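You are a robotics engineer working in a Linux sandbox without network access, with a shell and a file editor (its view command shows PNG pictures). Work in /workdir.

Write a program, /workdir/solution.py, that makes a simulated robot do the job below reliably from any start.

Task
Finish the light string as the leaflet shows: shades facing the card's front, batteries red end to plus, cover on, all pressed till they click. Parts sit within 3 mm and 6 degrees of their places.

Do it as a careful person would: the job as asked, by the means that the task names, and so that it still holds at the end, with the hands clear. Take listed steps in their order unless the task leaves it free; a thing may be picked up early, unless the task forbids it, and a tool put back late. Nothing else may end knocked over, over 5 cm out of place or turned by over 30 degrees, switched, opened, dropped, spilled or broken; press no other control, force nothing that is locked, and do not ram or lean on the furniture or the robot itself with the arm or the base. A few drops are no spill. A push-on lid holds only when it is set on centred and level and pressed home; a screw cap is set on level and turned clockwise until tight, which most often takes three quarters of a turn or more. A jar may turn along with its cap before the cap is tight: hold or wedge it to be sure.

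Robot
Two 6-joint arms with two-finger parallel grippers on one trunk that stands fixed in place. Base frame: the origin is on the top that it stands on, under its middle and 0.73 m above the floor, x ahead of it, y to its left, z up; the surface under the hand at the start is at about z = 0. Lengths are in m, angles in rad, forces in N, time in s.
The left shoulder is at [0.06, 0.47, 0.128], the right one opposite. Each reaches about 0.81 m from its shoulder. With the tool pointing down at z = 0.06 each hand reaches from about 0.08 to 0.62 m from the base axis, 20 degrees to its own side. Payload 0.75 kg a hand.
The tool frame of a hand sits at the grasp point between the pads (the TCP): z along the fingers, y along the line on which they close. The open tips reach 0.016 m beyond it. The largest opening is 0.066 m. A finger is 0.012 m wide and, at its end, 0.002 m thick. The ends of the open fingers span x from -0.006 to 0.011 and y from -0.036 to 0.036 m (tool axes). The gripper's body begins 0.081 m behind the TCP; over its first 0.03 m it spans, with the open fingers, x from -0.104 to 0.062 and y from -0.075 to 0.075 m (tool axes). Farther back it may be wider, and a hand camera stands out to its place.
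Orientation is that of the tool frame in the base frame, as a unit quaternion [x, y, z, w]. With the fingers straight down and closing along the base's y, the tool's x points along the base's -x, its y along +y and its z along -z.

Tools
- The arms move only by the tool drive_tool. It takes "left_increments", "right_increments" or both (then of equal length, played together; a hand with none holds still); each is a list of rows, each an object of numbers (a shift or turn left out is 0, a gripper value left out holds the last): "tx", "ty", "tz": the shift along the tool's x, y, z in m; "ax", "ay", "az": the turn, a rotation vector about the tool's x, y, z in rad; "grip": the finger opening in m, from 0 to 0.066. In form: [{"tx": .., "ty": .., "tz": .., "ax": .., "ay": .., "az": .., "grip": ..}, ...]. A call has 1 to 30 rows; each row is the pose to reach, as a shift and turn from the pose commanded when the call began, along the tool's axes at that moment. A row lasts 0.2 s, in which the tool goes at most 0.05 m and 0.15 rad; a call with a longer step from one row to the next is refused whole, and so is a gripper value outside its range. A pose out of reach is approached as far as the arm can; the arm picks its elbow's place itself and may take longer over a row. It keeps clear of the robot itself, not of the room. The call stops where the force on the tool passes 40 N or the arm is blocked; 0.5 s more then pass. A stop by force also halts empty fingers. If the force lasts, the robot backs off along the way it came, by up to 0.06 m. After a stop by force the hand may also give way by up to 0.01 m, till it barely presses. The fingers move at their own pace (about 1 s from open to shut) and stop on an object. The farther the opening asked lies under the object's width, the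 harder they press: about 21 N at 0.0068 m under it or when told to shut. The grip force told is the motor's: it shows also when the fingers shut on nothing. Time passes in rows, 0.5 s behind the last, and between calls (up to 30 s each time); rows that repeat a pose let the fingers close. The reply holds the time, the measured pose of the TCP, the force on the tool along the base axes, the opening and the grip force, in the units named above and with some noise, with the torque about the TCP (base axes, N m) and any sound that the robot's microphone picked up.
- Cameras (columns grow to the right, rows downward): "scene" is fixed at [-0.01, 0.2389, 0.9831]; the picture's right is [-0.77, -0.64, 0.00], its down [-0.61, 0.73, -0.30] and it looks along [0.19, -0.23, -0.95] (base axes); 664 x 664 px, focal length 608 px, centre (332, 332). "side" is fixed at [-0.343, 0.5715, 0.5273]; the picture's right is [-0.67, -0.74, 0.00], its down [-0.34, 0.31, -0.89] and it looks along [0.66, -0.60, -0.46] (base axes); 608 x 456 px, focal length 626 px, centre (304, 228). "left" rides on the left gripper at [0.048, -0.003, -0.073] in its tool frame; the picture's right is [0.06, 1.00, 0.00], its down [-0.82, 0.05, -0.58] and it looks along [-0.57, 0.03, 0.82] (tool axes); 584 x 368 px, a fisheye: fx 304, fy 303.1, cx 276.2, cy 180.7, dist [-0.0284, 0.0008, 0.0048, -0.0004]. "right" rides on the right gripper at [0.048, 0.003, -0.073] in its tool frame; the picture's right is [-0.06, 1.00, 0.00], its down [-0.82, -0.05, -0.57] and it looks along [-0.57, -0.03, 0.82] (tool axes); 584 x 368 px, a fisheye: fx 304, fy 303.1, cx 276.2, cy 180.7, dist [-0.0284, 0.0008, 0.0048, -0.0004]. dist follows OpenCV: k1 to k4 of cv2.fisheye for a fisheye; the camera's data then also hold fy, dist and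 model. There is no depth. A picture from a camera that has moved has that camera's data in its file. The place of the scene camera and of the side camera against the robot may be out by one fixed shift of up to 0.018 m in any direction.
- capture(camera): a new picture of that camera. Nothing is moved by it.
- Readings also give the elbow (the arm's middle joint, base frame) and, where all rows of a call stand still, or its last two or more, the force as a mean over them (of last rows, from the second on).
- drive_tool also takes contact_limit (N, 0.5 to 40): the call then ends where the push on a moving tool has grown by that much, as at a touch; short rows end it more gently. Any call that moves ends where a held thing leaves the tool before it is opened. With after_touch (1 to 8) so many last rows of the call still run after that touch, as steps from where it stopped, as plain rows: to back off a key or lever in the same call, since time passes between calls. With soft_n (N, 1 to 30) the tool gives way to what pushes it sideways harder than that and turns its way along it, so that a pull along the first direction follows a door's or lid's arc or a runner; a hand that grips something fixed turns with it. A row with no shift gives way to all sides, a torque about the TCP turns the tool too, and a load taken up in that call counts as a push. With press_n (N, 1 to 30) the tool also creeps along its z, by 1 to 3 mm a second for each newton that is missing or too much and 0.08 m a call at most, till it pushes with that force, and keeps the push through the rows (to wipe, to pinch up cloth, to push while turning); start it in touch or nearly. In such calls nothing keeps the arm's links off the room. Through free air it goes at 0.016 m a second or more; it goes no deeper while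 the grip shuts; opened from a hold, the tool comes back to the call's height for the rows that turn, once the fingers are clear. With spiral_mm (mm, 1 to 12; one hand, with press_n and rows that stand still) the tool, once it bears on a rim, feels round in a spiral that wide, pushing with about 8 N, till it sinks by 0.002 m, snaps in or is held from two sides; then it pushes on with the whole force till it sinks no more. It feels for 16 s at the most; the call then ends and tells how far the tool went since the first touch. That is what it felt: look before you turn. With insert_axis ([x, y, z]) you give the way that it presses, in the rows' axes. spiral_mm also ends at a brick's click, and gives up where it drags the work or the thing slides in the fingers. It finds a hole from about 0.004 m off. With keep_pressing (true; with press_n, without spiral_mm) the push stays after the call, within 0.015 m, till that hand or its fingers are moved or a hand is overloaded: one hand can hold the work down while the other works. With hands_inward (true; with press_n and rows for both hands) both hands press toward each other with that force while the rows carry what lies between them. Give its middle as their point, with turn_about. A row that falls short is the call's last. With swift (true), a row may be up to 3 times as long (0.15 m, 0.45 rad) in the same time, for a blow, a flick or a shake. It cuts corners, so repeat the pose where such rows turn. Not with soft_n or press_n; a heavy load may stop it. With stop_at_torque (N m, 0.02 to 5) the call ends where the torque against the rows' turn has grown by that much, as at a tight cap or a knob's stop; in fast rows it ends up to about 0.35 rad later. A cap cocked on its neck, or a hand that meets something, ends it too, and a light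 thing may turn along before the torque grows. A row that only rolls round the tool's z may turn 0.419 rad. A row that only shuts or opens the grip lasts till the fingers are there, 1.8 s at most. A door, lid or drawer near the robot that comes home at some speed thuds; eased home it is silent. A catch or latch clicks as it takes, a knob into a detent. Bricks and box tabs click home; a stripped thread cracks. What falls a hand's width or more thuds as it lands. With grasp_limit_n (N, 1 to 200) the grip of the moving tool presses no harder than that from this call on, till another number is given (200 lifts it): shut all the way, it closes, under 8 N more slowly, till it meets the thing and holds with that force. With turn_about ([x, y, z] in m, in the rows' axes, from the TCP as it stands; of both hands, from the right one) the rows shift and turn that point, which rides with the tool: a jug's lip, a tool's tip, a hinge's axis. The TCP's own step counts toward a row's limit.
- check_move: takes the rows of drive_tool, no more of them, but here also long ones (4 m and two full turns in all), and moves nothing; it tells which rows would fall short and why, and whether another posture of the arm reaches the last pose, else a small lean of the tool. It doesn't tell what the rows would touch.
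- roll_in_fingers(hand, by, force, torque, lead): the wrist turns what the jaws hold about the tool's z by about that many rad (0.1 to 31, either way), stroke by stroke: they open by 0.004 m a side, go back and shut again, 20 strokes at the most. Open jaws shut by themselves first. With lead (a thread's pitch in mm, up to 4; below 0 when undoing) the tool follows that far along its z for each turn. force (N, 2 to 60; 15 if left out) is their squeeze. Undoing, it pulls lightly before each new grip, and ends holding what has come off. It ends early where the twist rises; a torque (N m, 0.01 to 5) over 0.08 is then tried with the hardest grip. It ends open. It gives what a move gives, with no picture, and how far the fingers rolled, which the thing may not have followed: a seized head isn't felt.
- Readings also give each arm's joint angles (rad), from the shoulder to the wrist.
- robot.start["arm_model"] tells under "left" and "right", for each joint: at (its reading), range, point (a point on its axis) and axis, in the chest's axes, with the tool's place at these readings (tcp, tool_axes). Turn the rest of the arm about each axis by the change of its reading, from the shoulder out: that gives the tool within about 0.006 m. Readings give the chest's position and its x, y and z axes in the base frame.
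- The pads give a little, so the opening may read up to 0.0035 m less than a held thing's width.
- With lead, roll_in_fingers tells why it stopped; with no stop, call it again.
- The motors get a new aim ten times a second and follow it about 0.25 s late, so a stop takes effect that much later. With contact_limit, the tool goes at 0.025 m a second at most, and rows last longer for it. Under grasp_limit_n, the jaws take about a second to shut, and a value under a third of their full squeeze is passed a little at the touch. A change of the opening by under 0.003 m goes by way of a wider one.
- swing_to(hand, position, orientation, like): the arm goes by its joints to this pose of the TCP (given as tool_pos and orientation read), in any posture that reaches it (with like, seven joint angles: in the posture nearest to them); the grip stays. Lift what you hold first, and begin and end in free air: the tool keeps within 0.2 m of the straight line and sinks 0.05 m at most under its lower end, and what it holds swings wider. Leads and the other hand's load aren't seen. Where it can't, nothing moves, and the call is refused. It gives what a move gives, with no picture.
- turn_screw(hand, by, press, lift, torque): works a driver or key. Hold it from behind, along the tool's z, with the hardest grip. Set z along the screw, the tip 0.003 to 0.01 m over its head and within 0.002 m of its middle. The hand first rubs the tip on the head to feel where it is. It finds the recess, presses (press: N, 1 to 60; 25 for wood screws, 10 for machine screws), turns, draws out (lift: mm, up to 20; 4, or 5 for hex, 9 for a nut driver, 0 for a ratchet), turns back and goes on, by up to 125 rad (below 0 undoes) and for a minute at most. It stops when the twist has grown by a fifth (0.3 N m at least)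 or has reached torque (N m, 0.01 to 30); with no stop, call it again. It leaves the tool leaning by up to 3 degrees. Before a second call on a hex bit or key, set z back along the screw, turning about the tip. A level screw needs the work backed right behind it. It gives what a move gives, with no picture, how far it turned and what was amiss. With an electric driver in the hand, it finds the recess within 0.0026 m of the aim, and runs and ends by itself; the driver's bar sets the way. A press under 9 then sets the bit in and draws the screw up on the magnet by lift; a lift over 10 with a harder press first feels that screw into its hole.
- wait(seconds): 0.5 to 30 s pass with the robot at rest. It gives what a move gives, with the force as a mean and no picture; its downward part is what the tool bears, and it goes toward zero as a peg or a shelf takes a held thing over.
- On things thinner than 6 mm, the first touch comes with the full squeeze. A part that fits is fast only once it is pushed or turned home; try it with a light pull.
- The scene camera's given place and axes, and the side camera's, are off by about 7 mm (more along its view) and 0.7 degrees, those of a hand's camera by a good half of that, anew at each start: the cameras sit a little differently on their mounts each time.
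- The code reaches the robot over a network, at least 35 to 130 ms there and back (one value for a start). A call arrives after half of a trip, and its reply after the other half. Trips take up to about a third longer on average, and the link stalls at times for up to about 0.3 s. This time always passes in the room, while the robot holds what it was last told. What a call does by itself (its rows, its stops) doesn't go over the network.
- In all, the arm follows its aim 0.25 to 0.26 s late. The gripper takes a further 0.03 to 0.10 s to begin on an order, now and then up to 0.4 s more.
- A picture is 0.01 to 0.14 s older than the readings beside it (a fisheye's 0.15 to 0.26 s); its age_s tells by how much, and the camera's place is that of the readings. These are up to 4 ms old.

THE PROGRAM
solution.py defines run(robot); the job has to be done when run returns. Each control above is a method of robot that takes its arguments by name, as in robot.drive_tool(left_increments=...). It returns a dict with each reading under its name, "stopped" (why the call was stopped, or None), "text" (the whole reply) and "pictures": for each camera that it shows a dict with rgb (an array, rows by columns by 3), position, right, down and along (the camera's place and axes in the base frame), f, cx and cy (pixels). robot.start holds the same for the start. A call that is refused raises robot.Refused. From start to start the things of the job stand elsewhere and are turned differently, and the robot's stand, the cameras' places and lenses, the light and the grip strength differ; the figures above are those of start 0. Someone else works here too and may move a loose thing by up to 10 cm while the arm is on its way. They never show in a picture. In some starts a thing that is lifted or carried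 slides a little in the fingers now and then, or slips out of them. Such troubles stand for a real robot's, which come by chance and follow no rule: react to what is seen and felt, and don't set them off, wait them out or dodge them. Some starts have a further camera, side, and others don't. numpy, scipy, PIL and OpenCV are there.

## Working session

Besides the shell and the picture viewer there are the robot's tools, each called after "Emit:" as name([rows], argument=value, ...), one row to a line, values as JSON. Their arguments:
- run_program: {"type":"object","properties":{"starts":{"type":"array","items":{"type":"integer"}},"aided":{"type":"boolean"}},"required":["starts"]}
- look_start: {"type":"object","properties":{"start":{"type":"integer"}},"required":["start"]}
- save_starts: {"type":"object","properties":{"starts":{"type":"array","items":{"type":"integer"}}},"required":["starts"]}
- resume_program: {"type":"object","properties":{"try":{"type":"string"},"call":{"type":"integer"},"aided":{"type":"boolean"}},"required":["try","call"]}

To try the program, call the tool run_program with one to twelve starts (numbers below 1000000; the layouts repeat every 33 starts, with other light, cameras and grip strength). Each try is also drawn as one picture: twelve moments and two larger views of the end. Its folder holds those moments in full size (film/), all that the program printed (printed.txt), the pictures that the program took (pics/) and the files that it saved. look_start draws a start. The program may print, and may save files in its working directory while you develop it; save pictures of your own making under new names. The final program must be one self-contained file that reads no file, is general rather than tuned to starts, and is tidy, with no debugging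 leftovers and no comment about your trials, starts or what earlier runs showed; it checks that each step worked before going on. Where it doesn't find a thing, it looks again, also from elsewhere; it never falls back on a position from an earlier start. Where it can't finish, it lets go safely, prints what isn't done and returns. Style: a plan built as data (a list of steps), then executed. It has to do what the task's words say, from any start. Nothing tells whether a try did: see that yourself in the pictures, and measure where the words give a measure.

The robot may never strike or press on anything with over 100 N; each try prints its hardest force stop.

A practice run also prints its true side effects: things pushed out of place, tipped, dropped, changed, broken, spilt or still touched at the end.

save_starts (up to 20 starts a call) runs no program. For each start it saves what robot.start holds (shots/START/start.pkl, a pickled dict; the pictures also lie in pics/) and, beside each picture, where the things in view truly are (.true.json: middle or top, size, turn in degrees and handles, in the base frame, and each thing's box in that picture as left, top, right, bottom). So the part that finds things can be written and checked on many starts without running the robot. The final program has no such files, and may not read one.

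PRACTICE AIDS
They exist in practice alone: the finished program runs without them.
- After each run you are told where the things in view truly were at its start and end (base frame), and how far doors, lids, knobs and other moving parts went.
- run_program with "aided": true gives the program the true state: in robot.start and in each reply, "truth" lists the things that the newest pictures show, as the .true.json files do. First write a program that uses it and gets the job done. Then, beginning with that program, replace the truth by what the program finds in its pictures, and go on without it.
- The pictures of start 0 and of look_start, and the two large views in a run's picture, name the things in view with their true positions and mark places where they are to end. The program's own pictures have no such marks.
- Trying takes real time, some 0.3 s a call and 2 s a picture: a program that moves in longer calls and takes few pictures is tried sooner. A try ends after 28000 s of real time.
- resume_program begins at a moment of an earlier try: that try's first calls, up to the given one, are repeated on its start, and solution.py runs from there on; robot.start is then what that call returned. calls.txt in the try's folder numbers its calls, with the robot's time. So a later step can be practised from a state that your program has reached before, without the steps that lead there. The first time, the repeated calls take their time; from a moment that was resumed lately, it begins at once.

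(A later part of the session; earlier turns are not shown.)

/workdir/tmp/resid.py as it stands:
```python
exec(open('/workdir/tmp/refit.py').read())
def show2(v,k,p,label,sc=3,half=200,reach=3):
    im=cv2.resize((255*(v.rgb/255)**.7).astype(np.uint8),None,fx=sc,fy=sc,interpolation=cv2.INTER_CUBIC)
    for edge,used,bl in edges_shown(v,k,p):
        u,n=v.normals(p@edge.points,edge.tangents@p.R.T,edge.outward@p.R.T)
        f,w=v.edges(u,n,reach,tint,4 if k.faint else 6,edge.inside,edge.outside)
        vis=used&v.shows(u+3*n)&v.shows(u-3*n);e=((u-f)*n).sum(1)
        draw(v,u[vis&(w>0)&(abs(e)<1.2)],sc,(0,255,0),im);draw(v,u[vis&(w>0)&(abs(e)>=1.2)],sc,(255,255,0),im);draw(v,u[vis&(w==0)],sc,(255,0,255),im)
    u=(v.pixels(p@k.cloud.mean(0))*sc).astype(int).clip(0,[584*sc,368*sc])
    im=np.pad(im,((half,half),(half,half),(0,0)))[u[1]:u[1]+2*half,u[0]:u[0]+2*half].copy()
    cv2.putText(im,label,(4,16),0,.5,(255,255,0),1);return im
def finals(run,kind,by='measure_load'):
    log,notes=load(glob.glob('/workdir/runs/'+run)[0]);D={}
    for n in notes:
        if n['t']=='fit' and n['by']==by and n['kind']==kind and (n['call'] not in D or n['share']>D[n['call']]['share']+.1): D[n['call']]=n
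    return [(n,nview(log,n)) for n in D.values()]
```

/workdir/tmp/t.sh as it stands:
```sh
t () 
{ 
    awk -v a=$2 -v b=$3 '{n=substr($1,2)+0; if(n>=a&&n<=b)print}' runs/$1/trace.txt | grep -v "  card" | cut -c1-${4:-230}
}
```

```bash
cd /workdir && cat src/g_job.py
```

```text
# ---------------------------------------------------------------- the job

CARRY = 0.074  # the height of a part's underside on its way
SLACK = 0.014  # by which the fingers are wider than a part as they go down round it
APPROACH = 0.045  # the stretch over which a hand goes along its fingers to a part
LEANING = 1.0  # the most by which a hand leans as it grips or sets down
STANCES = (  # for looking at a point: its place in the tool frame, the hand's pitch, and a cost
    ((-0.07, 0, 0.10), 0, 0), ((-0.04, 0, 0.10), 0, 0.7), ((0, 0, 0.12), 0, 1.5), ((-0.12, 0, 0.10), 0, 1.6),
    ((-0.07, 0, 0.10), 0.3, 1.7), ((-0.03, 0, 0.11), -0.45, 2.0), ((-0.07, 0, 0.10), 0.55, 2.2), ((-0.16, 0, 0.08), 0, 2.3))
SLIDES = list(product((0, 0.2, -0.2, 0.4, -0.4, 0.65, -0.65), (0, 0.006)))  # of a part in the fingers: turn and shift
SEARCH = 0.0014 * np.array([  # shifts along the tool's axes to try where a part catches
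    (0, 0, 0), (1, 0, 0), (-1, 0, 0), (0, 1, 0), (0, -1, 0), (1, 1, 0), (-1, -1, 0), (1, -1, 0), (-1, 1, 0)])


def raised(tool, part):
    """A tool pose lifted by as much as takes a part from this pose to the height for carrying it."""
    return tool.shifted(UP * (CARRY - part.p[2] + 0.018 * (1 - part.R[2, 2])))


def backed(tool, distance):
    """A tool pose drawn back along the fingers."""
    return tool.shifted(-distance * tool.R[:, 2])


class Job:
    def __init__(self, robot):
        self.robot = robot
        self.arms = [Arm(robot, name) for name in ("left", "right")]
        self.room = self.camera = self.overview = None

    # moving and looking

    def route(self, arm, pose, width, onward=()):
        """Joint readings along a clear way to a pose, from which the hand can go straight on to others; or None."""
        stops = [arm.joints_for(stop) for stop in (pose, *onward)]
        if any(q is None for q in stops) or not all(arm.path(a, b) for a, b in zip(stops, stops[1:])):
            return None
        for path in islice(self.room.routes(arm, stops[0], max(arm.width, width)), 3):
            if arm.permits(path[::-(len(path) // 20 + 1)][::-1] + stops[1:]):
                return path
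        return None

    def can_work(self, arm, tool, raised):
        """Whether a hand can get down to a pose from above and up again, and has a little room there."""
        self.make_room(arm)
        play = [tool.nudged(arm.leeway * np.r_[UP * 15 * (-1) ** k, flat(k * np.pi / 2) - UP]) for k in np.arange(4)]
        return self.route(arm, raised, OPEN, [backed(tool, APPROACH), *play, tool, raised]) is not None

    def travel(self, arm, pose, grip=None, then=None):
        """Takes one hand to a pose by a clear way, and from there straight on to another; the other hand stands aside."""
        self.make_room(arm)
        self.move(arm, pose, grip, then)

    def move(self, arm, pose, grip=None, then=None):
        path = self.route(arm, pose, grip or 0, [then] if then else [])
        if path is None:
            raise Trouble(f"the {arm.name} hand has no clear way to {np.round(pose.p, 3)}")
        arm.follow(path + (arm.path(path[-1], arm.joints_for(then), 0.02)[1:] if then else []), grip)

    def make_room(self, arm):
        for other in self.arms:
            if other is not arm:
                self.park(other)

    def park(self, arm):
        aside = hanging([0.33, arm.shoulder[1], 0.2])
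        if np.linalg.norm(arm.true().p - aside.p) < 0.03:
            return
        if self.room:
            self.move(arm, aside, None if arm.load else OPEN)
        else:
            arm.go(aside, OPEN, pace=0.035)

    def nearest(self, point):
        return sorted(self.arms, key=lambda arm: np.linalg.norm(arm.foot - point))

    def sight(self, arm):
        """Takes a picture with a hand; measures its load, and corrects its place by the card if that shows."""
        view = arm.look()
        if arm.load:
            self.measure_load(arm, view)
        for part in self.room.fitted:
            view.hide(part.pose @ part.kind.cloud)
        first, card = not arm.sightings, self.room.card
        if first:
            seen, scale = match_card(view, card, 0.06, np.radians(np.arange(-12, 13, 3)), (0.8, 0.9, 1, 1.1, 1.2))
            view.pose = card @ seen.inv() @ view.pose
            view.pose.p = card.p + (view.pose.p - card.p) / scale
        pose, count, info = track_card(view, card, np.repeat([0.04, 0.015] if first else [0.01, 0.004], 3), (10, 5, 3, 2))
        if count > (100 if first else 25 if np.linalg.norm(pose.p - view.pose.p) < 0.007 else 80):
            tool = pose @ arm.lens.inv()
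            lever = np.eye(6)
            lever[3:, :3] = np.cross(np.eye(3), pose.p - tool.p).T
            arm.learn(view.read, view.q, tool, lever.T @ info @ lever / 0.3 ** 2)
        view.pose, view.clear = arm.true(view.read, view.q) @ arm.lens, arm.finger_mask(view)
        return view

    def measure_load(self, arm, view):
        """Finds how the held part sits in the fingers, and hides it in the view."""
        kind, world = arm.load.kind, view.pose
        view.pose = arm.lens
        pads, sigma = np.array([PAD_X, 0, kind.depth]), [0.03 if kind.profile else 0.01, 0.03, 0.01, 0.003, 0.001, 0.003]
        pose, best = None, 0.3
        for pivot, slide in SLIDES:
            slid = Pose(turn([0, pivot, 0]), pads + UP * slide) @ arm.load.pose.shifted(-pads)
            fit, share = fit_outline(view, kind, slid, sigma, REACHES)
            turned, shown = find_face(view, kind, fit) if kind.face and arm.load.turned else (fit, 0)
            score = share + 0.15 * np.clip(shown, 0, 1)
            if share > 0.4 and score > best + 0.1:
                pose, best = turned if shown > 0.3 else fit, score
                if share > 0.68:
                    break
        if arm.width < 0.004 or pose is None:
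            raise Trouble(f"the {kind.name} is not in the fingers as it should be")
        arm.load.pose = pose
        view.hide(pose @ kind.cloud)
        view.pose = world

    def viewpoints(self, arm, point, preference, lift):
        """Poses from which a hand looks at a point on the table; preference gives the cost of each hand yaw."""
        options = product(np.radians(np.arange(-180, 180, 15)), STANCES)
        for yaw, (seen, pitch, _) in sorted(options, key=lambda option: preference(option[0]) + option[1][2]):
            tool = hanging(point * [1, 1, 0], yaw, pitch)
            tool = tool.shifted(UP * lift - tool.R @ seen)
            if self.room.allows(arm, tool, margin=0.014):
                yield tool

    def look_at(self, arm, point, preference, lift=0.0):
        """A hand's view of a point on the table, or None if it has no way there."""
        self.make_room(arm)
        for tool in islice(self.viewpoints(arm, point, preference, lift), 30):
            path = self.route(arm, tool, OPEN, [tool.shifted(-UP * 0.01)])
            if path:
                arm.follow(path, OPEN)
                return self.sight(arm)
        return None

    def sweep(self):
        """The hands' views from high over the table and their middles, first where the fixed camera shows least."""
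        points, colour, seen = self.overview.from_above([0.24, 0, 0], 0.56, 0.01)
        level = points.reshape(-1, 3)
        taken = np.minimum(self.room.gaps(level, self.room.holder), self.room.bounds(level)).reshape(seen.shape) < 0
        shown = cv2.blur((is_plain(colour) & seen | taken).astype(np.float32), (17, 17))
        points, shown = points[40:73:16, 8::16].reshape(-1, 3), shown[40:73:16, 8::16].ravel()
        for point in points[shown.argsort()]:
            arm = self.nearest(point)[0]
            bearing = heading(point - arm.foot)
            if np.linalg.norm(point - arm.foot) > 0.12:
                view = self.look_at(arm, point, lambda yaw: abs(wrap(yaw - bearing)), lift=0.06)
                if view:
                    yield view, point

    # finding things

    def fixed_view(self, camera):
        """A picture of a fixed camera whose pose is corrected by the card, and the card's pose; or None."""
        view = camera.look()
        seen, _ = match_card(view, upright([0.25, 0, CARD_TOP]), 0.15, np.radians(np.arange(-21, 22, 3)))
        pose, count, _ = track_card(view, seen, [0.012] * 3 + [0.015] * 3, (6, 4, 2, 2))
        if count < 80:
            return None
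        seen = view.pose @ pose.inv() @ seen
        card = upright([*seen.p[:2], CARD_TOP], seen.yaw)
        view.pose = card @ seen.inv() @ view.pose
        return view, card

    def take_bearings(self, arm):
        """Has an empty hand find its true place afresh, from two looks at the card."""
        before, arm.sightings = arm.sightings, []
        side = np.sign(arm.shoulder[1])
        try:
            for place in ([-0.07, 0.17 * side, 0.14], [-0.04, 0.12 * side, 0.10]):
                self.travel(arm, hanging(self.room.card @ place), OPEN)
                if arm.lens is arm.nominal:
                    arm.find_fingers(arm.look())
                self.sight(arm)
        finally:
            arm.sightings = arm.sightings or before

    def survey(self):
        """Finds what is on the table, and has each hand take its bearings from the card."""
        for arm in self.arms:
            self.park(arm)
        for name in (name for name in ("scene", "side") if name in self.robot.start["pictures"]):
            self.camera = Camera(self.robot, name)
            found = self.fixed_view(self.camera)
            if found:
                break
        else:
            raise Trouble("the card is not in view")
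        self.overview, card = found
        self.room = Room(card, match_leaflet(self.overview, card)[0])
        self.room.take_stock(self.overview, card.p, 0.5)
        for arm in self.arms[::-1]:
            if not arm.find_fingers(arm.camera.first):
                arm.find_fingers(arm.look())
            self.take_bearings(arm)
            if arm.lens is arm.nominal or not arm.sightings:
                raise Trouble(f"the {arm.name} camera does not show its fingers and the card")
        if not self.room.find_twine(self.overview, card.p, 0.56):
            any(self.room.find_twine(view, point, 0.16) for view, point in self.sweep())

    def search(self, kind):
        """Looks over the table anew, with the fixed camera and then, while this kind is lacking, with the hands."""
        room = self.room
        for arm in self.arms:
            self.park(arm)
        view = self.camera.look()
        view.pose, self.overview, room.loose = self.overview.pose, view, []
        room.take_stock(view, room.card.p, 0.5)
        if room.lacks(kind):
            for view, point in self.sweep():
                room.take_stock(view, point, 0.16)
                if not room.lacks(kind):
                    break

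    def choose(self, kind, arm):
        """The loose part of this kind that is in the way on the card, or else is handiest for an arm."""
        if self.room.lacks(kind):
            self.search(kind)
        parts = [part for part in self.room.loose if part.kind is kind]
        if not parts:
            raise Trouble(f"no loose {kind.name} is to be seen")
        return min(parts, key=lambda part: (self.room.from_holder(part.pose) > 0, np.linalg.norm(part.pose.p - arm.foot)))

    def starts(self, view, part):
        """Groups of poses from which a part's outline is sought in a view, the likeliest first."""
        room, kind, expected = self.room, part.kind, part.pose
        others = [other.pose.p for other in room.loose if other is not part and other.kind is kind and other.score > 0.6]
        seen = [other.pose for other in room.sightings(view, kind, expected.p, 0.13, 0.2)
                if all(np.linalg.norm(other.pose.p - p) > 0.02 for p in others)]
        seen = sorted(seen, key=lambda pose: np.linalg.norm(pose.p - expected.p))[:3]
        seen.insert(0 if part.studied else len(seen), expected)
        if kind not in room.fallen:
            return [[upright([*pose.p[:2], expected.p[2]], pose.yaw + a) for a in kind.lookalikes or (0,)]
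                    for pose in seen]
        ways = [way for pose in seen for way in ways_to_lie(view, kind, pose, room.floors(pose))]
        pose = fit_fallen((*part.views, view)[-2:], kind, [expected, *ways], expected,
                          lambda pose: room.bounds(pose @ kind.cloud).min() > -0.025)
        if pose is None:
            return [[expected]] if part.studied else []
        return [[pose if pose.tilt > 0.12 else upright(pose.p, pose.yaw)]]

    def locate(self, view, part):
        """Measures a loose part's pose in a view, also if it lies some way off. Returns whether it is there."""
        kind, expected = part.kind, part.pose
        sigma = [0.003, 0.003, 0.1 if kind.lookalikes else 0.001, 0.01, 0.01, 0.002]
        view = self.room.without_fitted(view, kind)
        for starts in self.starts(view, part):
            pose, share = max((fit_outline(view, kind, start, sigma, REACHES) for start in starts),
                              key=lambda fit: fit[1])
            off = expected.inv() @ pose
            if share > (0.35 if part.tipped and part.studied and np.linalg.norm(off.p) < 0.005 else 0.5):
                pose = pose.spun((wrap(off.yaw, kind.period) if kind.lookalikes else 0) - off.yaw)
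                moved = np.linalg.norm(off.p[:2]) > 0.01 or off.tilt > 0.3
                part.pose, part.score = pose if pose.tilt > 0.1 else upright(pose.p, pose.yaw), 2.0
                part.studied, part.turned = True, (part.turned and not moved) or not kind.face
                part.views = (*part.views[-1:], view)
                return True
        return False

    def study(self, arm, part):
        """Looks at a loose part, from several sides if it fell or faces away. Returns whether it is there."""
        tried, hint, misses, fallen = [], None, 0, part.kind in self.room.fallen

        def cost(yaw):
            if hint is not None:
                return 2 * abs(wrap(yaw - hint))
            fresh = min([abs(wrap(yaw - before)) for before in tried] + [2.0])
            return 0.3 * abs(wrap(yaw - arm.true().yaw)) - 2 * fresh

        for _ in range(5):
            view = self.look_at(arm, part.pose.p, cost)
            tried.append(arm.true().yaw)
            if not (view and self.locate(view, part)):
                misses += 1
                if misses > fallen:
                    return False
                continue
            if not (part.turned or part.tipped):
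                pose, shown = find_face(view, part.kind, part.pose)
                hint = pose.yaw if 0.06 < shown <= 0.4 and hint is None else None
                if shown > 0.4:
                    part.pose, part.turned = pose, True
            if (part.turned or part.tipped) and len(part.views) > fallen:
                break
        return True

    def give_up(self, part):
        """Looks over the table again for a part that isn't as it was seen; a place that misleads twice is left."""
< truncated lines 291-330 >
...                   and self.room.allows(arm, backed(tool, APPROACH), margin=abs(margin), but=part)
                    and self.room.allows(arm, raised(tool, pose))):
                yield pose, turns

    def grips(self, arms, part, for_fitting):
        """Those grips of these arms that the robot can get to."""
        for arm in arms:
            for pose, turns in self.grasps(arm, part, for_fitting):
                tool = pose @ part.kind.grasp(*turns)
                if self.can_work(arm, tool, raised(tool, pose)):
                    yield arm, pose, turns

    def pick(self, part, arm, pose, turns):
        """Takes a part up, after a last look at it. Returns False, with the hand raised, if it isn't as expected."""
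        kind, (yaw, pitch, _, rise) = part.kind, turns
        grasp, opening = kind.grasp(*turns), kind.width(yaw) + SLACK
        above = raised(pose @ grasp, pose)
        self.travel(arm, above, OPEN, then=backed(pose @ grasp, APPROACH))
        part.pose = pose
        there = self.locate(self.sight(arm), part)
        waist = upright(UP * kind.waist)
        off = (part.pose @ waist).minus(pose @ waist)
        moved = np.linalg.norm(off[3:]) > 0.011 or abs(off[2]) > 0.25 or np.linalg.norm(off[:2]) > 0.4
        tool = (pose @ waist).nudged(off * [0, 0, 1, 1, 1, 1]) @ waist.inv() @ grasp
        if not there or moved or not self.can_work(arm, tool, raised(tool, pose)):
            part.studied = there
            arm.go(above)
            return False
        arm.go(backed(tool, 0.04), opening, tolerance=0.0015)
        arm.go(tool.shifted(UP * (0.015 if kind in self.room.fallen else 0.007)), pace=0.015, tolerance=0.001)
        arm.lower(tool, TOUCH, beyond=0.005 if kind.lookalikes else 0.0)
        arm.ease()
        arm.grip(0)
        part.views = ()
        if abs(arm.width - kind.width(kind.squared(yaw))) > 0.006:
            arm.grip(opening)
            arm.go(above)
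            part.studied = False
            return False
        self.room.loose.remove(part)
        part.pose, arm.load = kind.grasp(kind.squared(yaw), pitch, 0, rise).inv(), part
        if not part.turned:  # it is to be set down with another side to the front
            part.pose = part.pose.spun(2 * np.pi / 3 - pose.yaw)
        arm.go(raised(tool, pose), pace=0.02)
        return True

    def free_points(self, arm, fitter):
        """Points of the table with room for an arm's load that the fitter reaches too, the best first."""
        room, kind = self.room, arm.load.kind
        points, colour, seen = self.overview.from_above([0.2, 0, 0], 0.36, 0.01)
        reach = np.linalg.norm(kind.extent[:2]) if kind.lookalikes else kind.extent[0]
        bare = cv2.distanceTransform((is_plain(colour) & seen).astype(np.uint8), cv2.DIST_L2, 3) * 0.01 > reach + 0.01
        points, bare = points[::2, ::2].reshape(-1, 3), bare[::2, ::2].ravel()
        gap = np.min([room.gaps(points, solid) for solid in room.solids(arm)] + [room.bounds(points)], 0) - reach
        far = np.max([np.linalg.norm(points - a.foot, axis=1) for a in (arm, fitter)], 0)
        cost = 0.3 * ~bare + 3 * (0.04 - gap).clip(0) + abs(far - 0.3) + 0.3 * np.linalg.norm(points - arm.true().p, axis=1)
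        roomy = np.min([np.linalg.norm(points - a.foot, axis=1) for a in self.arms], 0) > 0.22
        roomy &= (np.linalg.norm(points, axis=1) > 0.115) & (points[:, 0] > 0.07)
        usable = np.flatnonzero((gap > 0.015) & (far < 0.565) & roomy)
        return points[usable[cost[usable].argsort()][:60]]

    def handy(self, arm, part):
        """Whether an arm can grip a part for fitting it or, if it has tipped over, so as to turn it up."""
        if part.tipped:
            return any(abs(turns[1]) < part.pose.tilt - 0.6 for _, turns in islice(self.grasps(arm, part, False), 1))
        return any(self.grasps(arm, Part(part.kind, upright(part.pose.p, part.pose.yaw), turned=True), True))

    def free_places(self, arm, fitter):
        """Poses in which an arm can set its load down, as nearly upright as it can, so that it is handy for the fitter."""
        room, kind, grasp = self.room, arm.load.kind, arm.load.pose.inv()
        lean = np.pi - grasp.tilt
        axis = unit(np.cross(UP, grasp.R[:, 2])) if lean < 3 else grasp.R[:, 1]
        tilts = [tilt for tilt in sorted((*kind.tilts, 0.25)) if abs(lean - tilt) < LEANING]
        yaws = np.radians([0, 45, -45, 90, -90, 135, -135, 180])
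        for tilt, point, yaw in product(tilts, self.free_points(arm, fitter), yaws):
            place = kind.resting(turn(UP * yaw) @ turn(axis * tilt), point)
            tool = place @ grasp
            if (room.allows(arm, tool, arm.width + SLACK) and room.allows(arm, raised(tool, place))
                    and self.handy(fitter, Part(kind, place)) and self.can_work(arm, tool, raised(tool, place))):
                yield place

    def set_down(self, arm, fitter):
        """Puts the load on the table, within the fitter's reach."""
        part = arm.load
        place = next(self.free_places(arm, fitter), None)
        if place is None:
            raise Trouble(f"there is no free place for the {part.kind.name}")
        tool = place @ part.pose.inv()
        self.travel(arm, raised(tool, place), then=tool.shifted(UP * 0.04))
        try:
            self.sight(arm)
        except Trouble:
            part.studied = False
            self.room.lose(part.kind)
        if self.room.allows(arm, place @ part.pose.inv(), bounds_only=True):
            tool = place @ part.pose.inv()
        arm.go(tool.shifted(UP * 0.03), pace=0.015)
        arm.lower(tool, TOUCH, step=0.003)
        arm.ease()
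        self.let_go(arm, self.room.loose)
        if not part.tipped:
            part.pose.p[2] = 0
        if place.tilt > 0.1:
            part.studied = False

    def let_go(self, arm, among, opening=None):
        """Opens the fingers where they are and lifts them clear; the part joins a list."""
        part, tool = arm.load, arm.true()
        arm.grip(min(opening or arm.width + SLACK, OPEN))
        arm.load, part.pose = None, tool @ part.pose
        if not part.tipped:
            part.pose = upright(part.pose.p, part.pose.yaw)
        among.append(part)
        arm.go(raised(tool, part.pose), pace=0.02)

    def unblock(self, part):
        """Moves a loose neighbour away from a part that cannot be gripped. Returns whether it found one to move."""
        for other in sorted(self.room.loose, key=lambda other: np.linalg.norm(other.pose.p - part.pose.p)):
            arms = self.nearest(other.pose.p)
            if other is not part and np.linalg.norm(other.pose.p - part.pose.p) < 0.08 and self.study(arms[0], other):
                grip = next(self.grips(arms, other, False), None)
                if grip and self.pick(other, *grip):
                    self.set_down(grip[0], grip[0])
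                    return True
        return False

    def fetch(self, kind, seat):
        """Gets a part into a hand with the grip for fitting it, unless it has fallen onto the seat. Returns the arm."""
        tool = raised(seat @ kind.grasp(), seat)
        able = [arm for arm in self.nearest(seat.p) if self.room.allows(arm, tool, margin=0.004, bounds_only=True)]
        if not able:
            raise Trouble("neither hand reaches the place")
        for _ in range(10):
            part = self.choose(kind, able[0])
            if not (part.studied and part.turned):
                if not self.study(self.nearest(part.pose.p)[0], part):
                    self.give_up(part)
                    continue
                if part.lies_at(seat):
                    self.room.loose.remove(part)
                    self.room.fitted.append(part)
                    return able[0]
            direct = next(self.grips(able, part, True), None)
            grip = direct or next(self.grips(self.nearest(part.pose.p), part, False), None)
            if grip is None and not self.unblock(part):
                self.give_up(part)
                raise Trouble(f"the {kind.name} cannot be gripped where it is")
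            if grip and self.pick(part, *grip):
                if direct:
                    return grip[0]
                self.set_down(grip[0], grip[0] if grip[1].tilt > TIPPED else able[0])
        raise Trouble(f"the {kind.name} could not be taken up")

    # fitting parts

    def set_on(self, arm, seat, way):
        """Lowers the load onto its seat, trying a little to each side if it catches, and lets go of it there."""
        part, clicks = arm.load, arm.clicks
        over = raised(seat @ part.pose.inv(), seat)
        first = over.shifted(way.survey)
        self.travel(arm, first if self.room.allows(arm, first, arm.width, bounds_only=True) else over)
        self.sight(arm)
        arm.go(raised(seat @ part.pose.inv(), seat))
        for offset in SEARCH:
            arm.go((seat @ part.pose.inv()).shifted(UP * (way.hover + 0.004)), pace=0.015, tolerance=0.001)
            self.sight(arm)
            goal = seat.shifted(way.aim) @ part.pose.inv()
            goal = goal.shifted(goal.R @ offset)
            arm.go(goal.shifted(UP * way.hover), tolerance=0.0005)
            left = arm.lower(goal, way.force, way.entered)
            arm.ease()
            if arm.clicks > clicks or left < way.entered:
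                self.let_go(arm, self.room.fitted, way.opening)
                part.clicked = arm.clicks > clicks
                return part
            arm.go(arm.true().shifted(UP * 0.008), touching=True)
        raise Trouble(f"the {part.kind.name} does not go onto its place")

    def press(self, arm, part, seat, force):
        """Presses on a part's top with the shut fingertips until it clicks."""
        clicks = arm.clicks
        goal = hanging(seat.p + UP * part.kind.extent[2], seat.yaw + part.kind.side)
        goal = goal.shifted(-goal.R @ [PAD_X, 0, TIP_Z])
        self.travel(arm, goal.shifted(UP * 0.05), 0.004)
        arm.go(goal.shifted(UP * 0.02), tolerance=0.001)
        self.sight(arm)
        arm.go(goal.shifted(UP * 0.014), tolerance=0.0007)
        arm.lower(goal, force)
        arm.ease()
        part.clicked = arm.clicks > clicks
        arm.go(goal.shifted(UP * 0.05))

    def adjust(self, arm, part, seat, force):
        """Grips a shade on its bulb, presses it if it hasn't clicked, and turns it to the front."""
        grasp = part.kind.grasp(np.clip(wrap(seat.yaw - part.pose.yaw) / 2, -0.5, 0.5))
        tool = upright([*seat.p[:2], part.pose.p[2]], part.pose.yaw) @ grasp
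        self.travel(arm, raised(tool, seat), OPEN, then=tool.shifted(UP * 0.045))
        self.sight(arm)
        arm.go(tool.shifted(UP * 0.04), part.kind.width(0) + SLACK, tolerance=0.001)
        arm.go(tool, pace=0.015, tolerance=0.0007)
        arm.grip(0)
        self.room.fitted.remove(part)
        low, clicks = part.pose.p[2] < seat.p[2] + 0.003, arm.clicks
        part.pose, arm.load = grasp.inv(), part
        if not part.clicked:
            arm.lower(arm.true().shifted(-UP * 0.004), force, free=arm.force[2])
            arm.ease()
        self.sight(arm)
        goal = seat @ part.pose.inv()
        arm.go(Pose(turn(UP * wrap(goal.yaw - arm.true().yaw)) @ arm.true().R, arm.true().p), touching=True)
        arm.ease()
        self.let_go(arm, self.room.fitted)
        part.clicked = arm.clicks > clicks or (arm.clicks == clicks and (part.clicked or low))

    def inspect(self, arm, part, seat):
        """Measures how a part lies at its seat. Returns its turn and shift from there."""
        kind = part.kind
        view = self.look_at(arm, seat.p, lambda yaw: 2 * abs(wrap(yaw - seat.yaw - kind.side)))
        if view is None:
            raise Trouble(f"the {arm.name} hand has no way to look at the {kind.name}")
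        pose, share = fit_outline(view, kind, seat, [0.02, 0.02, 0.05, 0.002, 0.002, 0.004], (12, 6, 3, 2, 2))
        if kind.face:
            pose, shown = find_face(view, kind, pose)
            pose = pose if shown > 0.2 else pose.spun(1.0)
        if share < 0.55:
            if not part.clicked:
                self.room.fitted.remove(part)
                self.room.lose(kind)
            raise Trouble(f"the {kind.name} is not seen on its place")
        part.pose = upright(pose.p, pose.yaw if kind.period else seat.yaw)
        return part.pose.minus(seat)

    def fit(self, kind, place, way):
        """Fits one part at a place on the card, and sees that it sits there."""
        seat = self.room.card @ upright(place)
        part = next((part for part in self.room.fitted
                     if part.kind is kind and np.linalg.norm((part.pose.p - seat.p)[:2]) < 0.012), None)
        arm = self.nearest(seat.p)[0]
        if part is None:
            arm = self.fetch(kind, seat)
            part = self.set_on(arm, seat, way) if arm.load else self.room.fitted[-1]
        for _ in range(3):
            if way.push and not part.clicked:
                self.press(arm, part, seat, way.push)
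            off = self.inspect(arm, part, seat)
            home = off[5] < (0.004 if part.clicked else 0.001) and np.linalg.norm(off[3:5]) < 0.004
            if home and abs(off[2]) < np.radians(3.5):
                part.pose = seat
                return
            if not way.push:
                self.adjust(arm, part, seat, way.force)
        if not part.clicked:
            self.room.fitted.remove(part)
            self.room.loose.append(part)
            self.room.lose(kind)
        raise Trouble(f"the {kind.name} does not sit right")

    # after trouble, and at the end

    def withdraw(self, arm):
        """Lifts a hand from among the parts: straight up or, where its reach ends, at a slant."""
        tool = arm.true()
        rise = 0.095 - tool.p[2]
        outward = unit((tool.p - arm.foot) * [1, 1, 0])
        for way in (UP, -tool.R[:, 2], *(UP + slant * outward for slant in (0.5, -0.5, 1, -1))):
            goal = arm.joints_for(tool.shifted(way * rise / way[2]))
            path = None if goal is None else arm.path(arm.q, goal, 0.015)
            if path and arm.permits(path[1:]):
                arm.follow(path)
                return
        raise Trouble(f"the {arm.name} hand has no way up")

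    def recover(self):
        """Lifts the hands, sets down what they hold, and takes new bearings in case the card has shifted."""
        for arm in self.arms:
            arm.ease()
            if arm.load and arm.width < 0.004:
                self.room.lose(arm.load.kind)
                arm.load = None
            if not arm.load and arm.width < OPEN - 0.02 and arm.true().p[2] < 0.07:
                arm.grip(arm.width + 0.008)
            if arm.true().p[2] < 0.085:
                self.withdraw(arm)
            if arm.load:
                self.set_down(arm, arm)
        for arm in self.arms:
            if arm.sightings:
                self.take_bearings(arm)

    def stand_clear(self):
        for arm in self.arms:
            self.park(arm)
```

```bash
cd /workdir && sed -n 288,335p src/g_job.py; cat src/h_plan.py; cat src/dev.py; cat exp/none.py
```

```text
    def give_up(self, part):
        """Looks over the table again for a part that isn't as it was seen; a place that misleads twice is left."""
        doubted, part.score = part.score < 0.6, 0
        self.search(part.kind)
        for other in self.room.loose:
            if other.kind is part.kind and np.linalg.norm((other.pose.p - part.spotted.p)[:2]) < 0.015:
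                other.score = 0.5
                if doubted:
                    self.room.loose.remove(other)
                    self.room.mistaken.append(other)
                elif self.room.fallen:
                    self.room.fallen.add(part.kind)
                break

    # taking parts

    def grasps(self, arm, part, for_fitting):
        """Clear grips on a loose part, the best first: its pose as one of its like poses, and how the hand takes it."""
        kind = part.kind
        poses = [part.pose.spun(a) for a in np.arange(0, 6.28, kind.period or np.pi / 12)]
        if for_fitting:
            options = product(poses, kind.leeway if part.turned else (), (0,), kind.rolls, (0,))
        elif part.tipped:
            options = product(poses, kind.grips, np.radians(np.arange(-180, 180, 6)), (0,), (0, -0.008, 0.008))
        else:
            options = product(poses, kind.grips, np.radians([0, 15, -15, 25, -25, 35, -35]), kind.rolls, (0,))

        outward = part.pose.p - arm.foot
        easiest = heading(outward) if np.linalg.norm(outward) < 0.2 else 0.0

        def cost(option):
            pose, yaw, pitch, roll, rise = option
            awry = abs(yaw) if for_fitting else 5 * abs(yaw - kind.squared(yaw))
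            swing = abs(wrap(pose.yaw + kind.side + yaw - easiest))
            return 4 * awry + 8 * (abs(pitch) + abs(roll)) + 400 * abs(rise) + 0.3 * swing

        wedged = kind.lookalikes and self.room.from_holder(part.pose) < 0
        for margin, (pose, *turns) in product((0.007, 0.001, -0.008)[:3 if wedged else 2], sorted(options, key=cost)):
            tool, opening = pose @ kind.grasp(*turns), kind.width(turns[0]) + SLACK
            if (tool.tilt > np.pi - LEANING and not (part.tipped and abs(tool.R[2, 1]) > 0.135)
                    and self.room.allows(arm, tool.shifted(UP * 0.003), opening, margin, but=part)
                    and self.room.allows(arm, backed(tool, APPROACH), margin=abs(margin), but=part)
                    and self.room.allows(arm, raised(tool, pose))):
                yield pose, turns

    def grips(self, arms, part, for_fitting):
        """Those grips of these arms that the robot can get to."""
# ---------------------------------------------------------------- the plan

@dataclass
class Way:
    """How a kind of part is fitted. Heights count from where it sits in the end."""
    survey: tuple  # a shift from there to where the hand's camera sees enough of the card
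    aim: tuple  # a shift from there to where it goes in most easily
    hover: float  # the height from which it is lowered step by step
    entered: float  # the height under which it has found its way
    force: float  # the most with which the grip pushes it
    push: float = 0.0  # the most with which the fingertips then press on it, if they do
    opening: float = 0.0  # how far the fingers open as they let go, if there is little room


ONTO_BULB = Way((0.025, 0, 0), (-0.0007, 0, 0), hover=0.030, entered=0.0105, force=14)
INTO_BOX = Way((0, -0.03, 0), (0, -0.0007, 0), hover=0.021, entered=0.008, force=5, push=16, opening=0.022)
ONTO_BOX = Way((0, -0.03, 0), (-0.0005, -0.0005, 0), hover=0.014, entered=0.004, force=8, push=22)

PLAN = [
    ("find the card and the parts", Job.survey, ()),
    *((f"fit a {kind.name} on bulb {k + 1}", Job.fit, (kind, BULBS[k] + UP * 0.004, ONTO_BULB))
      for first, kind in enumerate((PUMPKIN, GHOST, CAULDRON)) for k in (first, first + 3)),
    ("fit the rear battery", Job.fit, (BATTERY, BOX + [0.015, 0, 0.0025], INTO_BOX)),
    ("fit the front battery", Job.fit, (BATTERY, BOX + [-0.015, 0, 0.0025], INTO_BOX)),
    ("fit the cover", Job.fit, (COVER, BOX + UP * 0.0105, ONTO_BOX)),
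]
ATTEMPTS = 5


def attempt(job, name, action, arguments=()):
    """Runs one action and tells whether it worked."""
    try:
        action(job, *arguments)
        return True
    except (Trouble, job.robot.Refused, np.linalg.LinAlgError, cv2.error) as trouble:
        print(f"{name}: {trouble}")
        return False


def run(robot):
    job = Job(robot)
    steps = list(PLAN)
    while steps:
        for _ in range(ATTEMPTS):
            if attempt(job, *steps[0]):
                print("done:", steps.pop(0)[0])
                break
            any(attempt(job, "make the hands free", Job.recover) for _ in range(ATTEMPTS))
        else:
            break
    attempt(job, "take the hands away", Job.stand_clear)
    for name, _, _ in steps:
        print("NOT DONE:", name)


# ======== dev harness
import pickle as _pk, traceback as _tb, time as _time, sys as _sys
np.set_printoptions(suppress=True, linewidth=170, precision=1)
class Rec:
    def __init__(s, robot):
        s._r=robot; s.start=robot.start; s.Refused=robot.Refused; s.log=[('start',{},robot.start)]; s.notes=[]; s.lines=[]
    def say(s,*a):
        s.lines.append(f'[{len(s.log)-1}] '+' '.join(map(str,a)))
    def __getattr__(s,k):
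        def f(**kw):
            r=getattr(s._r,k)(**kw); s.log.append((k,kw,r))
            if k!='capture' and k!='check_move':
                ex=[x for x in r['text'].split('\n') if not x.startswith(('left_','right_','chest','clock','left joints','right joints','stops so far','head pan'))]
                if ex: s.say('   ',ex)
            return r
        return f
    def save(s):
        for k,kw,r in s.log:
            for p in r.get('pictures',{}).values():
                if isinstance(p.get('rgb'),np.ndarray): p['png']=cv2.imencode('.png',p.pop('rgb'))[1]
        _pk.dump((s.log,s.notes),open('log.pkl','wb'))
        open('trace.txt','w').write('\n'.join(s.lines)+'\n')
_R=None
def _P(p): return (p.R.copy(),p.p.copy())
def _s(p): return f'{p.p*1000} yaw {np.degrees(wrap(p.yaw)):.1f}'+(f' TILT {np.degrees(p.tilt):.0f}' if p.tilt>.05 else '')
def _hook(owner,name,after=None,before=None):
    g=globals(); f=g[name] if owner is None else getattr(owner,name)
    def w(*a,**k):
        c=before(*a,**k) if before else None
        r=f(*a,**k)
        if after: after(c,r,*a,**k)
        return r
    if owner is None: g[name]=w
    else: setattr(owner,name,w)
def _caller(): return _sys._getframe(3).f_code.co_name.replace('<genexpr>','locate')
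def _look(c,v,arm):
    v.call=len(_R.log)-1; v.arm=arm.name
_hook(Arm,'look',_look)
def _fo(c,r,view,kind,guess,*a):
    if _caller()=='fit_fallen': return
    _R.notes.append(dict(t='fit',call=getattr(view,'call',None),arm=getattr(view,'arm',None),kind=kind.name,cam=_P(view.pose),guess=_P(guess),pose=_P(r[0]),share=r[1],by=_caller(),clear=np.packbits(view.clear>0)))
    if _caller() not in ('measure_load','locate'): _R.say('   fit',_caller(),kind.name,'share %.2f'%r[1],'moved',r[0].minus(guess)*1000,'at',r[0].p*1000)
def _nf(): return len(_R.notes)
def _shares(c): return [n['share'] for n in _R.notes[c:] if n['t']=='fit'] or [0]
_hook(Job,'measure_load',lambda c,r,job,arm,v:_R.say('   load',arm.load.kind.name,'n',len(_shares(c[0])),'share %.2f'%max(_shares(c[0])),'moved',arm.load.pose.minus(c[1])*1000,'at',arm.load.pose.p*1000),lambda job,arm,v:(_nf(),arm.load.pose))
_hook(Job,'locate',lambda c,r,job,v,part:_R.say('   locate',r,part.kind.name,'share %.2f'%max(_shares(c[0])),'moved',part.pose.minus(c[1])[2:]*1000,'at',_s(part.pose)),lambda job,v,part:(_nf(),part.pose))
_hook(None,'fit_outline',_fo)
def _ff(c,r,view,kind,pose):
    _R.notes.append(dict(t='face',call=getattr(view,'call',None),arm=getattr(view,'arm',None),kind=kind.name,cam=_P(view.pose),pose=_P(r[0]),shown=r[1],clear=np.packbits(view.clear>0)))
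    _R.say('   face shown %.2f'%r[1],'turn %.1f'%np.degrees(rotvec(pose.R.T@r[0].R)[2]),'yaw %.1f'%np.degrees(wrap(r[0].yaw)))
_hook(None,'find_face',_ff)
def _tc(c,r,view,card,*a):
    _R.notes.append(dict(t='card',call=getattr(view,'call',len(_R.log)-1),arm=getattr(view,'arm',None),cam=_P(r[0]),prior=_P(view.pose),card=_P(card),count=r[1],info=r[2]))
    _R.say('   card',r[1],r[0].minus(view.pose)*1000)
_hook(None,'track_card',_tc)
_hook(None,'match_leaflet',lambda c,r,*a:_R.say('leaflet',_s(r[0]),'%.2f'%r[1]))
_hook(Arm,'find_fingers',lambda c,r,arm,v:_R.say('fingers',arm.name,r,arm.lens.minus(arm.nominal)*1000))
_hook(Room,'take_stock',lambda c,r,room,*a:_R.say('stock',(a[1][:2]*1000).round(),' '.join(f'{p.kind.name[:3]}{p.score:.2f}@{p.pose.p[0]*1000:.0f},{p.pose.p[1]*1000:.0f}' for p in room.loose)))
_hook(Room,'find_twine',lambda c,r,room,v,m,h:_R.say('twine',r,room.fixtures[-1][0].p*1000 if r else m*1000))
def _low_b(arm,goal,*a,**k): return len(_R.log)
def _low(c,r,arm,goal,*a,**k):
    rows=[x[2] for x in _R.log[c:]]
    _R.say('  lower','snap' in rows[-1]['text'] if rows else None,'left %.1f'%(r*1000),'miss',(goal@[0,0,TIP_Z]-arm.true()@[0,0,TIP_Z])*1000,'z',np.array([x[arm.name+'_tool_pos'][2] for x in rows])[-9:]*1000,'Fz',np.array([x[arm.name+'_force'][2] for x in rows]))
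_hook(Arm,'lower',_low,_low_b)
_hook(Arm,'grip',lambda c,r,arm,w:_R.say('  grip',w,'->',arm.width,'tool',arm.true().p*1000,'Fz',arm.force[2]))
_hook(Job,'let_go',lambda c,r,*a,**k:_R.say('  let go',_s(c.pose)),lambda job,arm,*a:arm.load)
for _n in ('study','pick','set_down','set_on','press','adjust','search','give_up','recover','unblock','withdraw'):
    if hasattr(Job,_n): _hook(Job,_n,before=(lambda n:lambda job,*a,**k:_R.say(n.upper(),*[x.name if hasattr(x,'name') else x.kind.name+' '+_s(x.pose) if isinstance(x,Part) else _s(x) if isinstance(x,Pose) else np.degrees(x) if isinstance(x,list) else '' for x in a]))(_n))
_hook(Job,'inspect',lambda c,r,*a:_R.say('INSPECT',r*1000))
_run=run
_print=print
def print(*a):
    _R.say('##',*a)
    if not str(a[0]).startswith('done'): _print(f'[{len(_R.log)-1}]',*a)
def run(robot):
    global _R
    _R=Rec(robot); t=_time.process_time()
    try: _run(_R)
    except Exception: _print(_tb.format_exc()[-1500:])
    finally:
        _print('calls',len(_R.log),'pics',sum(k=='capture' for k,_,_ in _R.log),'cpu %.0f'%(_time.process_time()-t)); _R.save()
```

```bash
cd /workdir && . tmp/t.sh; t 029_start2028 150 245 200
```

```text
[156]   lower False left 0.8 miss [ 0.3 -0.9 -0.8] z [32.2 31.3 27.5] Fz [1.2 2.  1.2]
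[158]   grip 0 -> 0.0317 tool [279.7 307.   28.8] Fz -0.2
[159] SET_ON left [248.3 142.5  16. ] yaw -0.1 
[162]    face shown 1.10 turn -0.1 yaw 0.1
[162]    load ghost n 1 share 1.00 moved [-7.  17.9  1.2  1.5  0.2  0.4] at [ 4.7  0.2 28.4]
[170]    face shown 0.99 turn -0.3 yaw 0.3
[170]    load ghost n 1 share 0.90 moved [ -2.9 -12.7   4.5  -0.1  -0.    0. ] at [ 4.6  0.2 28.4]
[185]   lower False left 13.8 miss [ -1.7   2.7 -13.8] z [71.9 70.3 68.6 66.7 65.1 62.2 61.2 58.7 57.4] Fz [1.2 0.6 0.9 2.4 1.5 1.8 1.9 1.7 1.9 6.4]
[190]    face shown 1.06 turn 0.2 yaw 0.1
[190]    load ghost n 1 share 0.88 moved [ 2.4  6.  -3.5  0.  -0.  -0. ] at [ 4.7  0.2 28.4]
[206]   lower False left 15.9 miss [ -0.    0.1 -15.9] z [73.9 73.  71.6 70.3 68.3 66.7 65.1 63.3 62.1] Fz [0.9 0.2 1.  1.8 1.6 1.7 1.9 2.1 4.9]
[213]    face shown 0.79 turn 0.0 yaw 0.1
[213]    load ghost n 1 share 0.93 moved [  0.  -19.4  -0.2  -0.1   0.   -0.2] at [ 4.6  0.2 28.2]
[235]     ['heard: snap']
[235]   lower True left 1.7 miss [ 0.2 -0.6 -1.7] z [61.8 59.2 57.  55.4 53.8 52.4 50.8 49.5 48.3] Fz [1.  2.8 2.1 1.  2.6 2.4 1.9 1.6 2.3 2.8 2.9 1.6 1.9 2.8 6.2]
[237]   grip 0.0457 -> 0.0457 tool [252.6 143.4  45.9] Fz -0.8
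[238]   let go [247.9 143.5  17.7] yaw -0.3
[241]    fit inspect ghost share 0.88 moved [-0.3 34.9 -0.5 -1.4 -0.1  1.3] at [246.9 142.4  17.3]
[241]    face shown 0.91 turn -0.0 yaw -0.2
[241] INSPECT [ 0.   0.  -1.1 -1.4 -0.1  1.3]
[241] ## done: fit a ghost on bulb 2
[241] STUDY right ghost [  58.  -153.4    0. ] yaw 0.0
```

```bash
cd /workdir && awk '{n=substr($1,2)+0; if(n>=0&&n<=420)print}' runs/029_start2028/trace.txt | grep -E "card|lower|INSPECT|let go|heard|##" | cut -c1-200; ls runs/029_start2028; cat runs/029_start2028/printed.txt | head -30
```

```text
[3]    card 557 [  6.3 -11.4   2.3  -6.1 -11.9 -17.7]
[6]    card 280 [16.6 21.9  7.1  3.3 -9.   3.2]
[9]    card 320 [-2.1  3.4 -1.   1.1  0.3  0.6]
[14]    card 325 [-15.9  43.2  -4.6   8.7   4.7   2.8]
[17]    card 359 [-2.   0.5  2.2  1.2  0.1  0.3]
[22]    card 5 [-4.9 -3.3 -1.   1.  -1.3 -1.6]
[27]    card 69 [-13.2   0.5   2.4   3.    1.4   3.6]
[27] ## done: find the card and the parts
[31]    card 67 [-1.9  5.6  3.9 -3.9 -0.1  0.6]
[35]    card 0 [0. 0. 0. 0. 0. 0.]
[39]    card 101 [-5.3  7.6 -6.1  0.5  3.2  1.3]
[43]    card 80 [-1.9 -4.7  1.6  1.3 -1.4 -1.8]
[52]   lower False left 1.8 miss [ 0.2 -0.  -1.8] z [25.  23.9] Fz [1.1 1.5]
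[58]    card 244 [-2.2  1.2 -1.7  0.8 -0.5  0.4]
[61]    card 174 [ 0.6  0.5 -0.1  0.3 -0.   0.3]
[79]     ['heard: snap']
[79]   lower True left 0.3 miss [-0.6 -0.3 -0.3] z [55.6 53.2 51.7 49.  47.2 45.7 43.2 42.2 39.5] Fz [1.2 1.3 1.8 1.3 2.  2.6 1.  1.8 1.4 2.2 1.9 1.6 1.9 2.4 5. ]
[82]   let go [204.3 188.7  16.3] yaw 1.0
[85]    card 182 [ 5.1 -2.9  1.6 -0.7 -0.2 -1.1]
[85] INSPECT [ 0.   0.  32.6 -1.2  0.   1.3]
[85] ## done: fit a pumpkin on bulb 1
[90]    card 68 [-0.7 -2.3  1.   0.3 -0.2 -0.1]
[94]    card 0 [0. 0. 0. 0. 0. 0.]
[102]   lower False left 1.8 miss [-0.2  0.9 -1.8] z [26.2 25.2 23.2] Fz [2.1 1.4 1.5]
[108]    card 233 [-1.5  3.2  1.   0.8 -0.6  0.2]
[111]    card 157 [ 0.2  0.2  0.3 -0.   0.  -0.5]
[130]     ['heard: snap']
[130]   lower True left 0.2 miss [-0.1  0.1 -0.2] z [51.5 51.3 48.5 45.  44.7 41.4 38.5 37.4 36.3] Fz [0.4 1.6 2.  1.5 1.2 3.9 0.1 1.9 1.8 1.4 2.6 5.4]
[133]   let go [247.4  50.2  16.1] yaw -0.3
[136]    card 284 [-0.7  2.2 -1.2  0.9  0.8  0.7]
[136] INSPECT [ 0.   0.  -3.5 -0.9 -0.   0.5]
[136] ## done: fit a pumpkin on bulb 4
[141]    card 84 [ 3.4  2.5 -2.1  0.5 -0.5  1.3]
[145]    card 75 [-2.9  2.1 -0.5  0.8  0.4  0.5]
[156]   lower False left 0.8 miss [ 0.3 -0.9 -0.8] z [32.2 31.3 27.5] Fz [1.2 2.  1.2]
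[162]    card 178 [-0.9 -5.  -0.7 -0.2  0.3  0.5]
[170]    card 144 [ 0.2  0.3 -0.7  0.2  0.1  0. ]
[185]   lower False left 13.8 miss [ -1.7   2.7 -13.8] z [71.9 70.3 68.6 66.7 65.1 62.2 61.2 58.7 57.4] Fz [1.2 0.6 0.9 2.4 1.5 1.8 1.9 1.7 1.9 6.4]
[190]    card 132 [-13.    4.1  13.6  -3.5   0.6  -4.2]
[206]   lower False left 15.9 miss [ -0.    0.1 -15.9] z [73.9 73.  71.6 70.3 68.3 66.7 65.1 63.3 62.1] Fz [0.9 0.2 1.  1.8 1.6 1.7 1.9 2.1 4.9]
[213]    card 138 [-6.6  2.8  6.  -1.2  0.3 -1.6]
[235]     ['heard: snap']
[235]   lower True left 1.7 miss [ 0.2 -0.6 -1.7] z [61.8 59.2 57.  55.4 53.8 52.4 50.8 49.5 48.3] Fz [1.  2.8 2.1 1.  2.6 2.4 1.9 1.6 2.3 2.8 2.9 1.6 1.9 2.8 6.2]
[238]   let go [247.9 143.5  17.7] yaw -0.3
[241]    card 219 [-0.9  2.8  2.4 -0.  -0.6 -1.5]
[241] INSPECT [ 0.   0.  -1.1 -1.4 -0.1  1.3]
[241] ## done: fit a ghost on bulb 2
[247]    card 94 [-14.8   1.   10.4  -0.1  -1.3  -0.4]
[250]    card 94 [-7.4  6.1 -0.4  0.8  0.5  1. ]
[254]    card 53 [-1.8  4.2  2.3  0.4  0.   1.5]
[261]   lower False left 2.2 miss [ 0.   0.2 -2.2] z [26.  24.6] Fz [1.5 1. ]
[267]    card 145 [-10.6   6.7   4.8  -0.4   0.9  -2.5]
[275]    card 229 [-1.9  1.6  1.9 -0.1  0.2 -0.1]
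[297]     ['heard: snap']
[297]   lower True left 0.6 miss [-0.9 -0.3 -0.6] z [55.7 55.5 52.8 51.1 49.  47.5 45.5 43.8 42.9] Fz [0.9 0.1 0.9 0.4 1.8 1.5 1.5 2.1 1.8 1.8 1.9 2.2 1.5 2.7 6.4]
[300]   let go [204.    4.6  16.6] yaw -0.2
[303]    card 139 [-0.2 -0.1  1.3 -0.2  0.4 -0.2]
[303] INSPECT [ 0.   0.  -8.7 -1.4 -0.   0.5]
[303] ## done: fit a ghost on bulb 5
[310]    card 10 [ 2.5  6.2 -2.7 -3.5  0.  -3.2]
[314]    card 190 [-17.4   4.1   0.7  -4.8  -0.   -6.5]
[321]   lower False left -0.9 miss [ 0.5 -0.2  0.9] z [28.3 26.2 23.7 21.5] Fz [1.5 2.  2.3 2.2]
[327]    card 94 [-4.9  3.8  3.7 -0.8  0.4 -2.1]
[331]    card 137 [-2.  -0.4  1.5 -0.  -0.2 -0.4]
[343]   lower False left 12.0 miss [ -0.7   0.1 -12. ] z [65.1 63.2 60.9 59.  57.7 55.  54.  53.2 52.7] Fz [0.9 1.6 1.1 1.7 1.6 1.6 1.2 0.2 1.1 3.8 7.5]
[350]    card 137 [-2.1  2.7  1.1  0.5  0.  -0. ]
[367]   lower False left 12.2 miss [ -1.4  -0.  -12.2] z [65.  61.9 60.5 59.2 57.  55.3 54.2 53.5 53. ] Fz [0.7 0.8 1.9 1.4 1.4 1.6 1.8 1.7 3.8 5.1 5.8]
[373]    card 136 [-1.1  1.4 -0.1  0.3  0.   0. ]
[390]   lower False left 12.1 miss [ -0.3  -0.5 -12.1] z [68.  65.4 62.6 61.9 59.5 56.7 53.6 53.2 53. ] Fz [2.5 1.6 0.6 1.5 1.7 1.8 1.7 1.1 2.4 6.6]
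[398]    card 139 [-3.7  3.4  0.9  0.1  0.5  0.1]
[420]     ['heard: snap']
[420]   lower True left -0.7 miss [-0.6  0.6  0.7] z [54.2 53.2 52.1 48.6 46.8 45.6 42.9 41.5 40.4] Fz [1.4 2.1 1.4 1.2 0.8 0.5 2.2 2.2 1.7 2.2 2.2 1.  1.6 2.9 6.4]
calls.txt
film
film.png
log.pkl
pics
printed.txt
solution.py
trace.txt
calls 768 pics 67 cpu 21
```

```bash
cd /workdir && cat tmp/util.py; cat tmp/calls.py; cat tmp/loc2.py
```

```text
import sys; sys.path.insert(0,'/workdir')
from core import *
import pickle,json,glob
np.set_printoptions(suppress=True,linewidth=170,precision=2)
class Fake:
    class Refused(Exception): pass
    def __init__(s,st): s.start=st
def start(i): return pickle.load(open(f'/workdir/shots/{i}/start.pkl','rb'))
def pic(f):
    d=json.load(open(f[:-4]+'.json'));d['rgb']=cv2.imread(f)[...,::-1];return d
def load(run):
    log,notes=pickle.load(open(run+'/log.pkl','rb'))
    for k,kw,r in log:
        for p in r.get('pictures',{}).values():
            if 'png' in p: p['rgb']=cv2.imdecode(p.pop('png'),1)
    return log,notes
def draw(v,pts,sc=2,col=(0,255,255),im=None,box=None):
    if im is None: im=cv2.resize(v.rgb.clip(0,255).astype(np.uint8),None,fx=sc,fy=sc,interpolation=cv2.INTER_CUBIC)
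    for u in np.reshape(pts,(-1,2)):
        if np.isfinite(u).all() and abs(u).max()<3000: cv2.circle(im,tuple(((u+.5)*sc*16-8).astype(int).tolist()),14,col,-1,cv2.LINE_AA,4)
    return im
def sheet(ims,n,f='/workdir/tmp/a.png'):
    h=max(i.shape[0] for i in ims);w=max(i.shape[1] for i in ims);r=(len(ims)+n-1)//n
    S=np.zeros((r*h,n*w,3),np.uint8)
    for k,im in enumerate(ims): S[k//n*h:k//n*h+im.shape[0],k%n*w:k%n*w+im.shape[1]]=im
    cv2.imwrite(f,S[...,::-1])
def things(i):
    out=[]
    for f in sorted(glob.glob(f'/workdir/shots/{i}/pics/*.true.json')):
        for t in json.load(open(f))['things']:
            if not any(o['name']==t['name'] and np.allclose(o['centre'],t['centre'],atol=.004) for o in out): out.append(t)
    return out
def named(i,n): return [t for t in things(i) if n in t['name']]
import sys
exec(open('/workdir/tmp/util.py').read())
np.set_printoptions(precision=1)
run=glob.glob('/workdir/runs/'+sys.argv[1])[0]
log,notes=pickle.load(open(run+'/log.pkl','rb'))
for i in range(int(sys.argv[2]),int(sys.argv[3])+1):
    k,kw,r=log[i]
    if k=='drive_tool':
        h='left' if 'left_increments' in kw else 'right'
        rows=kw[h+'_increments']
        print(i,h[0],len(rows),np.array([rows[-1][x] for x in('tx','ty','tz','ax','ay','az')])*1000,rows[-1].get('grip'),np.array(r[h+'_tool_pos'])*1000,r[h+'_force'],r[h+'_gripper_width'],*([r[h+'_joint angles']] if len(sys.argv)>4 else []))
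    elif k!='check_move': print(i,k)
# loc2.py RUN:call,call ... : crops with the best fit of each picture
import sys
ARGS=sys.argv[1:]
exec(open('/workdir/tmp/resid.py').read())
K={k.name:k for k in KINDS};ims=[]
for a in ARGS:
    RUN,calls=a.split(':');log,notes=load(glob.glob('/workdir/runs/'+RUN)[0])
    for c in map(int,calls.split(',')):
        N=[n for n in notes if n['t']=='fit' and n['call']==c]
        if N:
            n=max(N,key=lambda n:n['share']);v=nview(log,n)
            ims.append(show2(v,K[n['kind']],Pose(*n['pose']),f"{RUN[9:]} {c} {n['by'][:4]} {n['share']:.2f}",sc=2,half=150))
        else:
            im=list(log[c][2]['pictures'].values())[0]['rgb'];s=300/max(im.shape[:2]);im=cv2.resize(im,None,fx=s,fy=s,interpolation=cv2.INTER_AREA);cv2.putText(im,f'{RUN[9:]} {c}',(4,16),0,.5,(255,255,0),1);ims.append(im)
sheet(ims,5)
```

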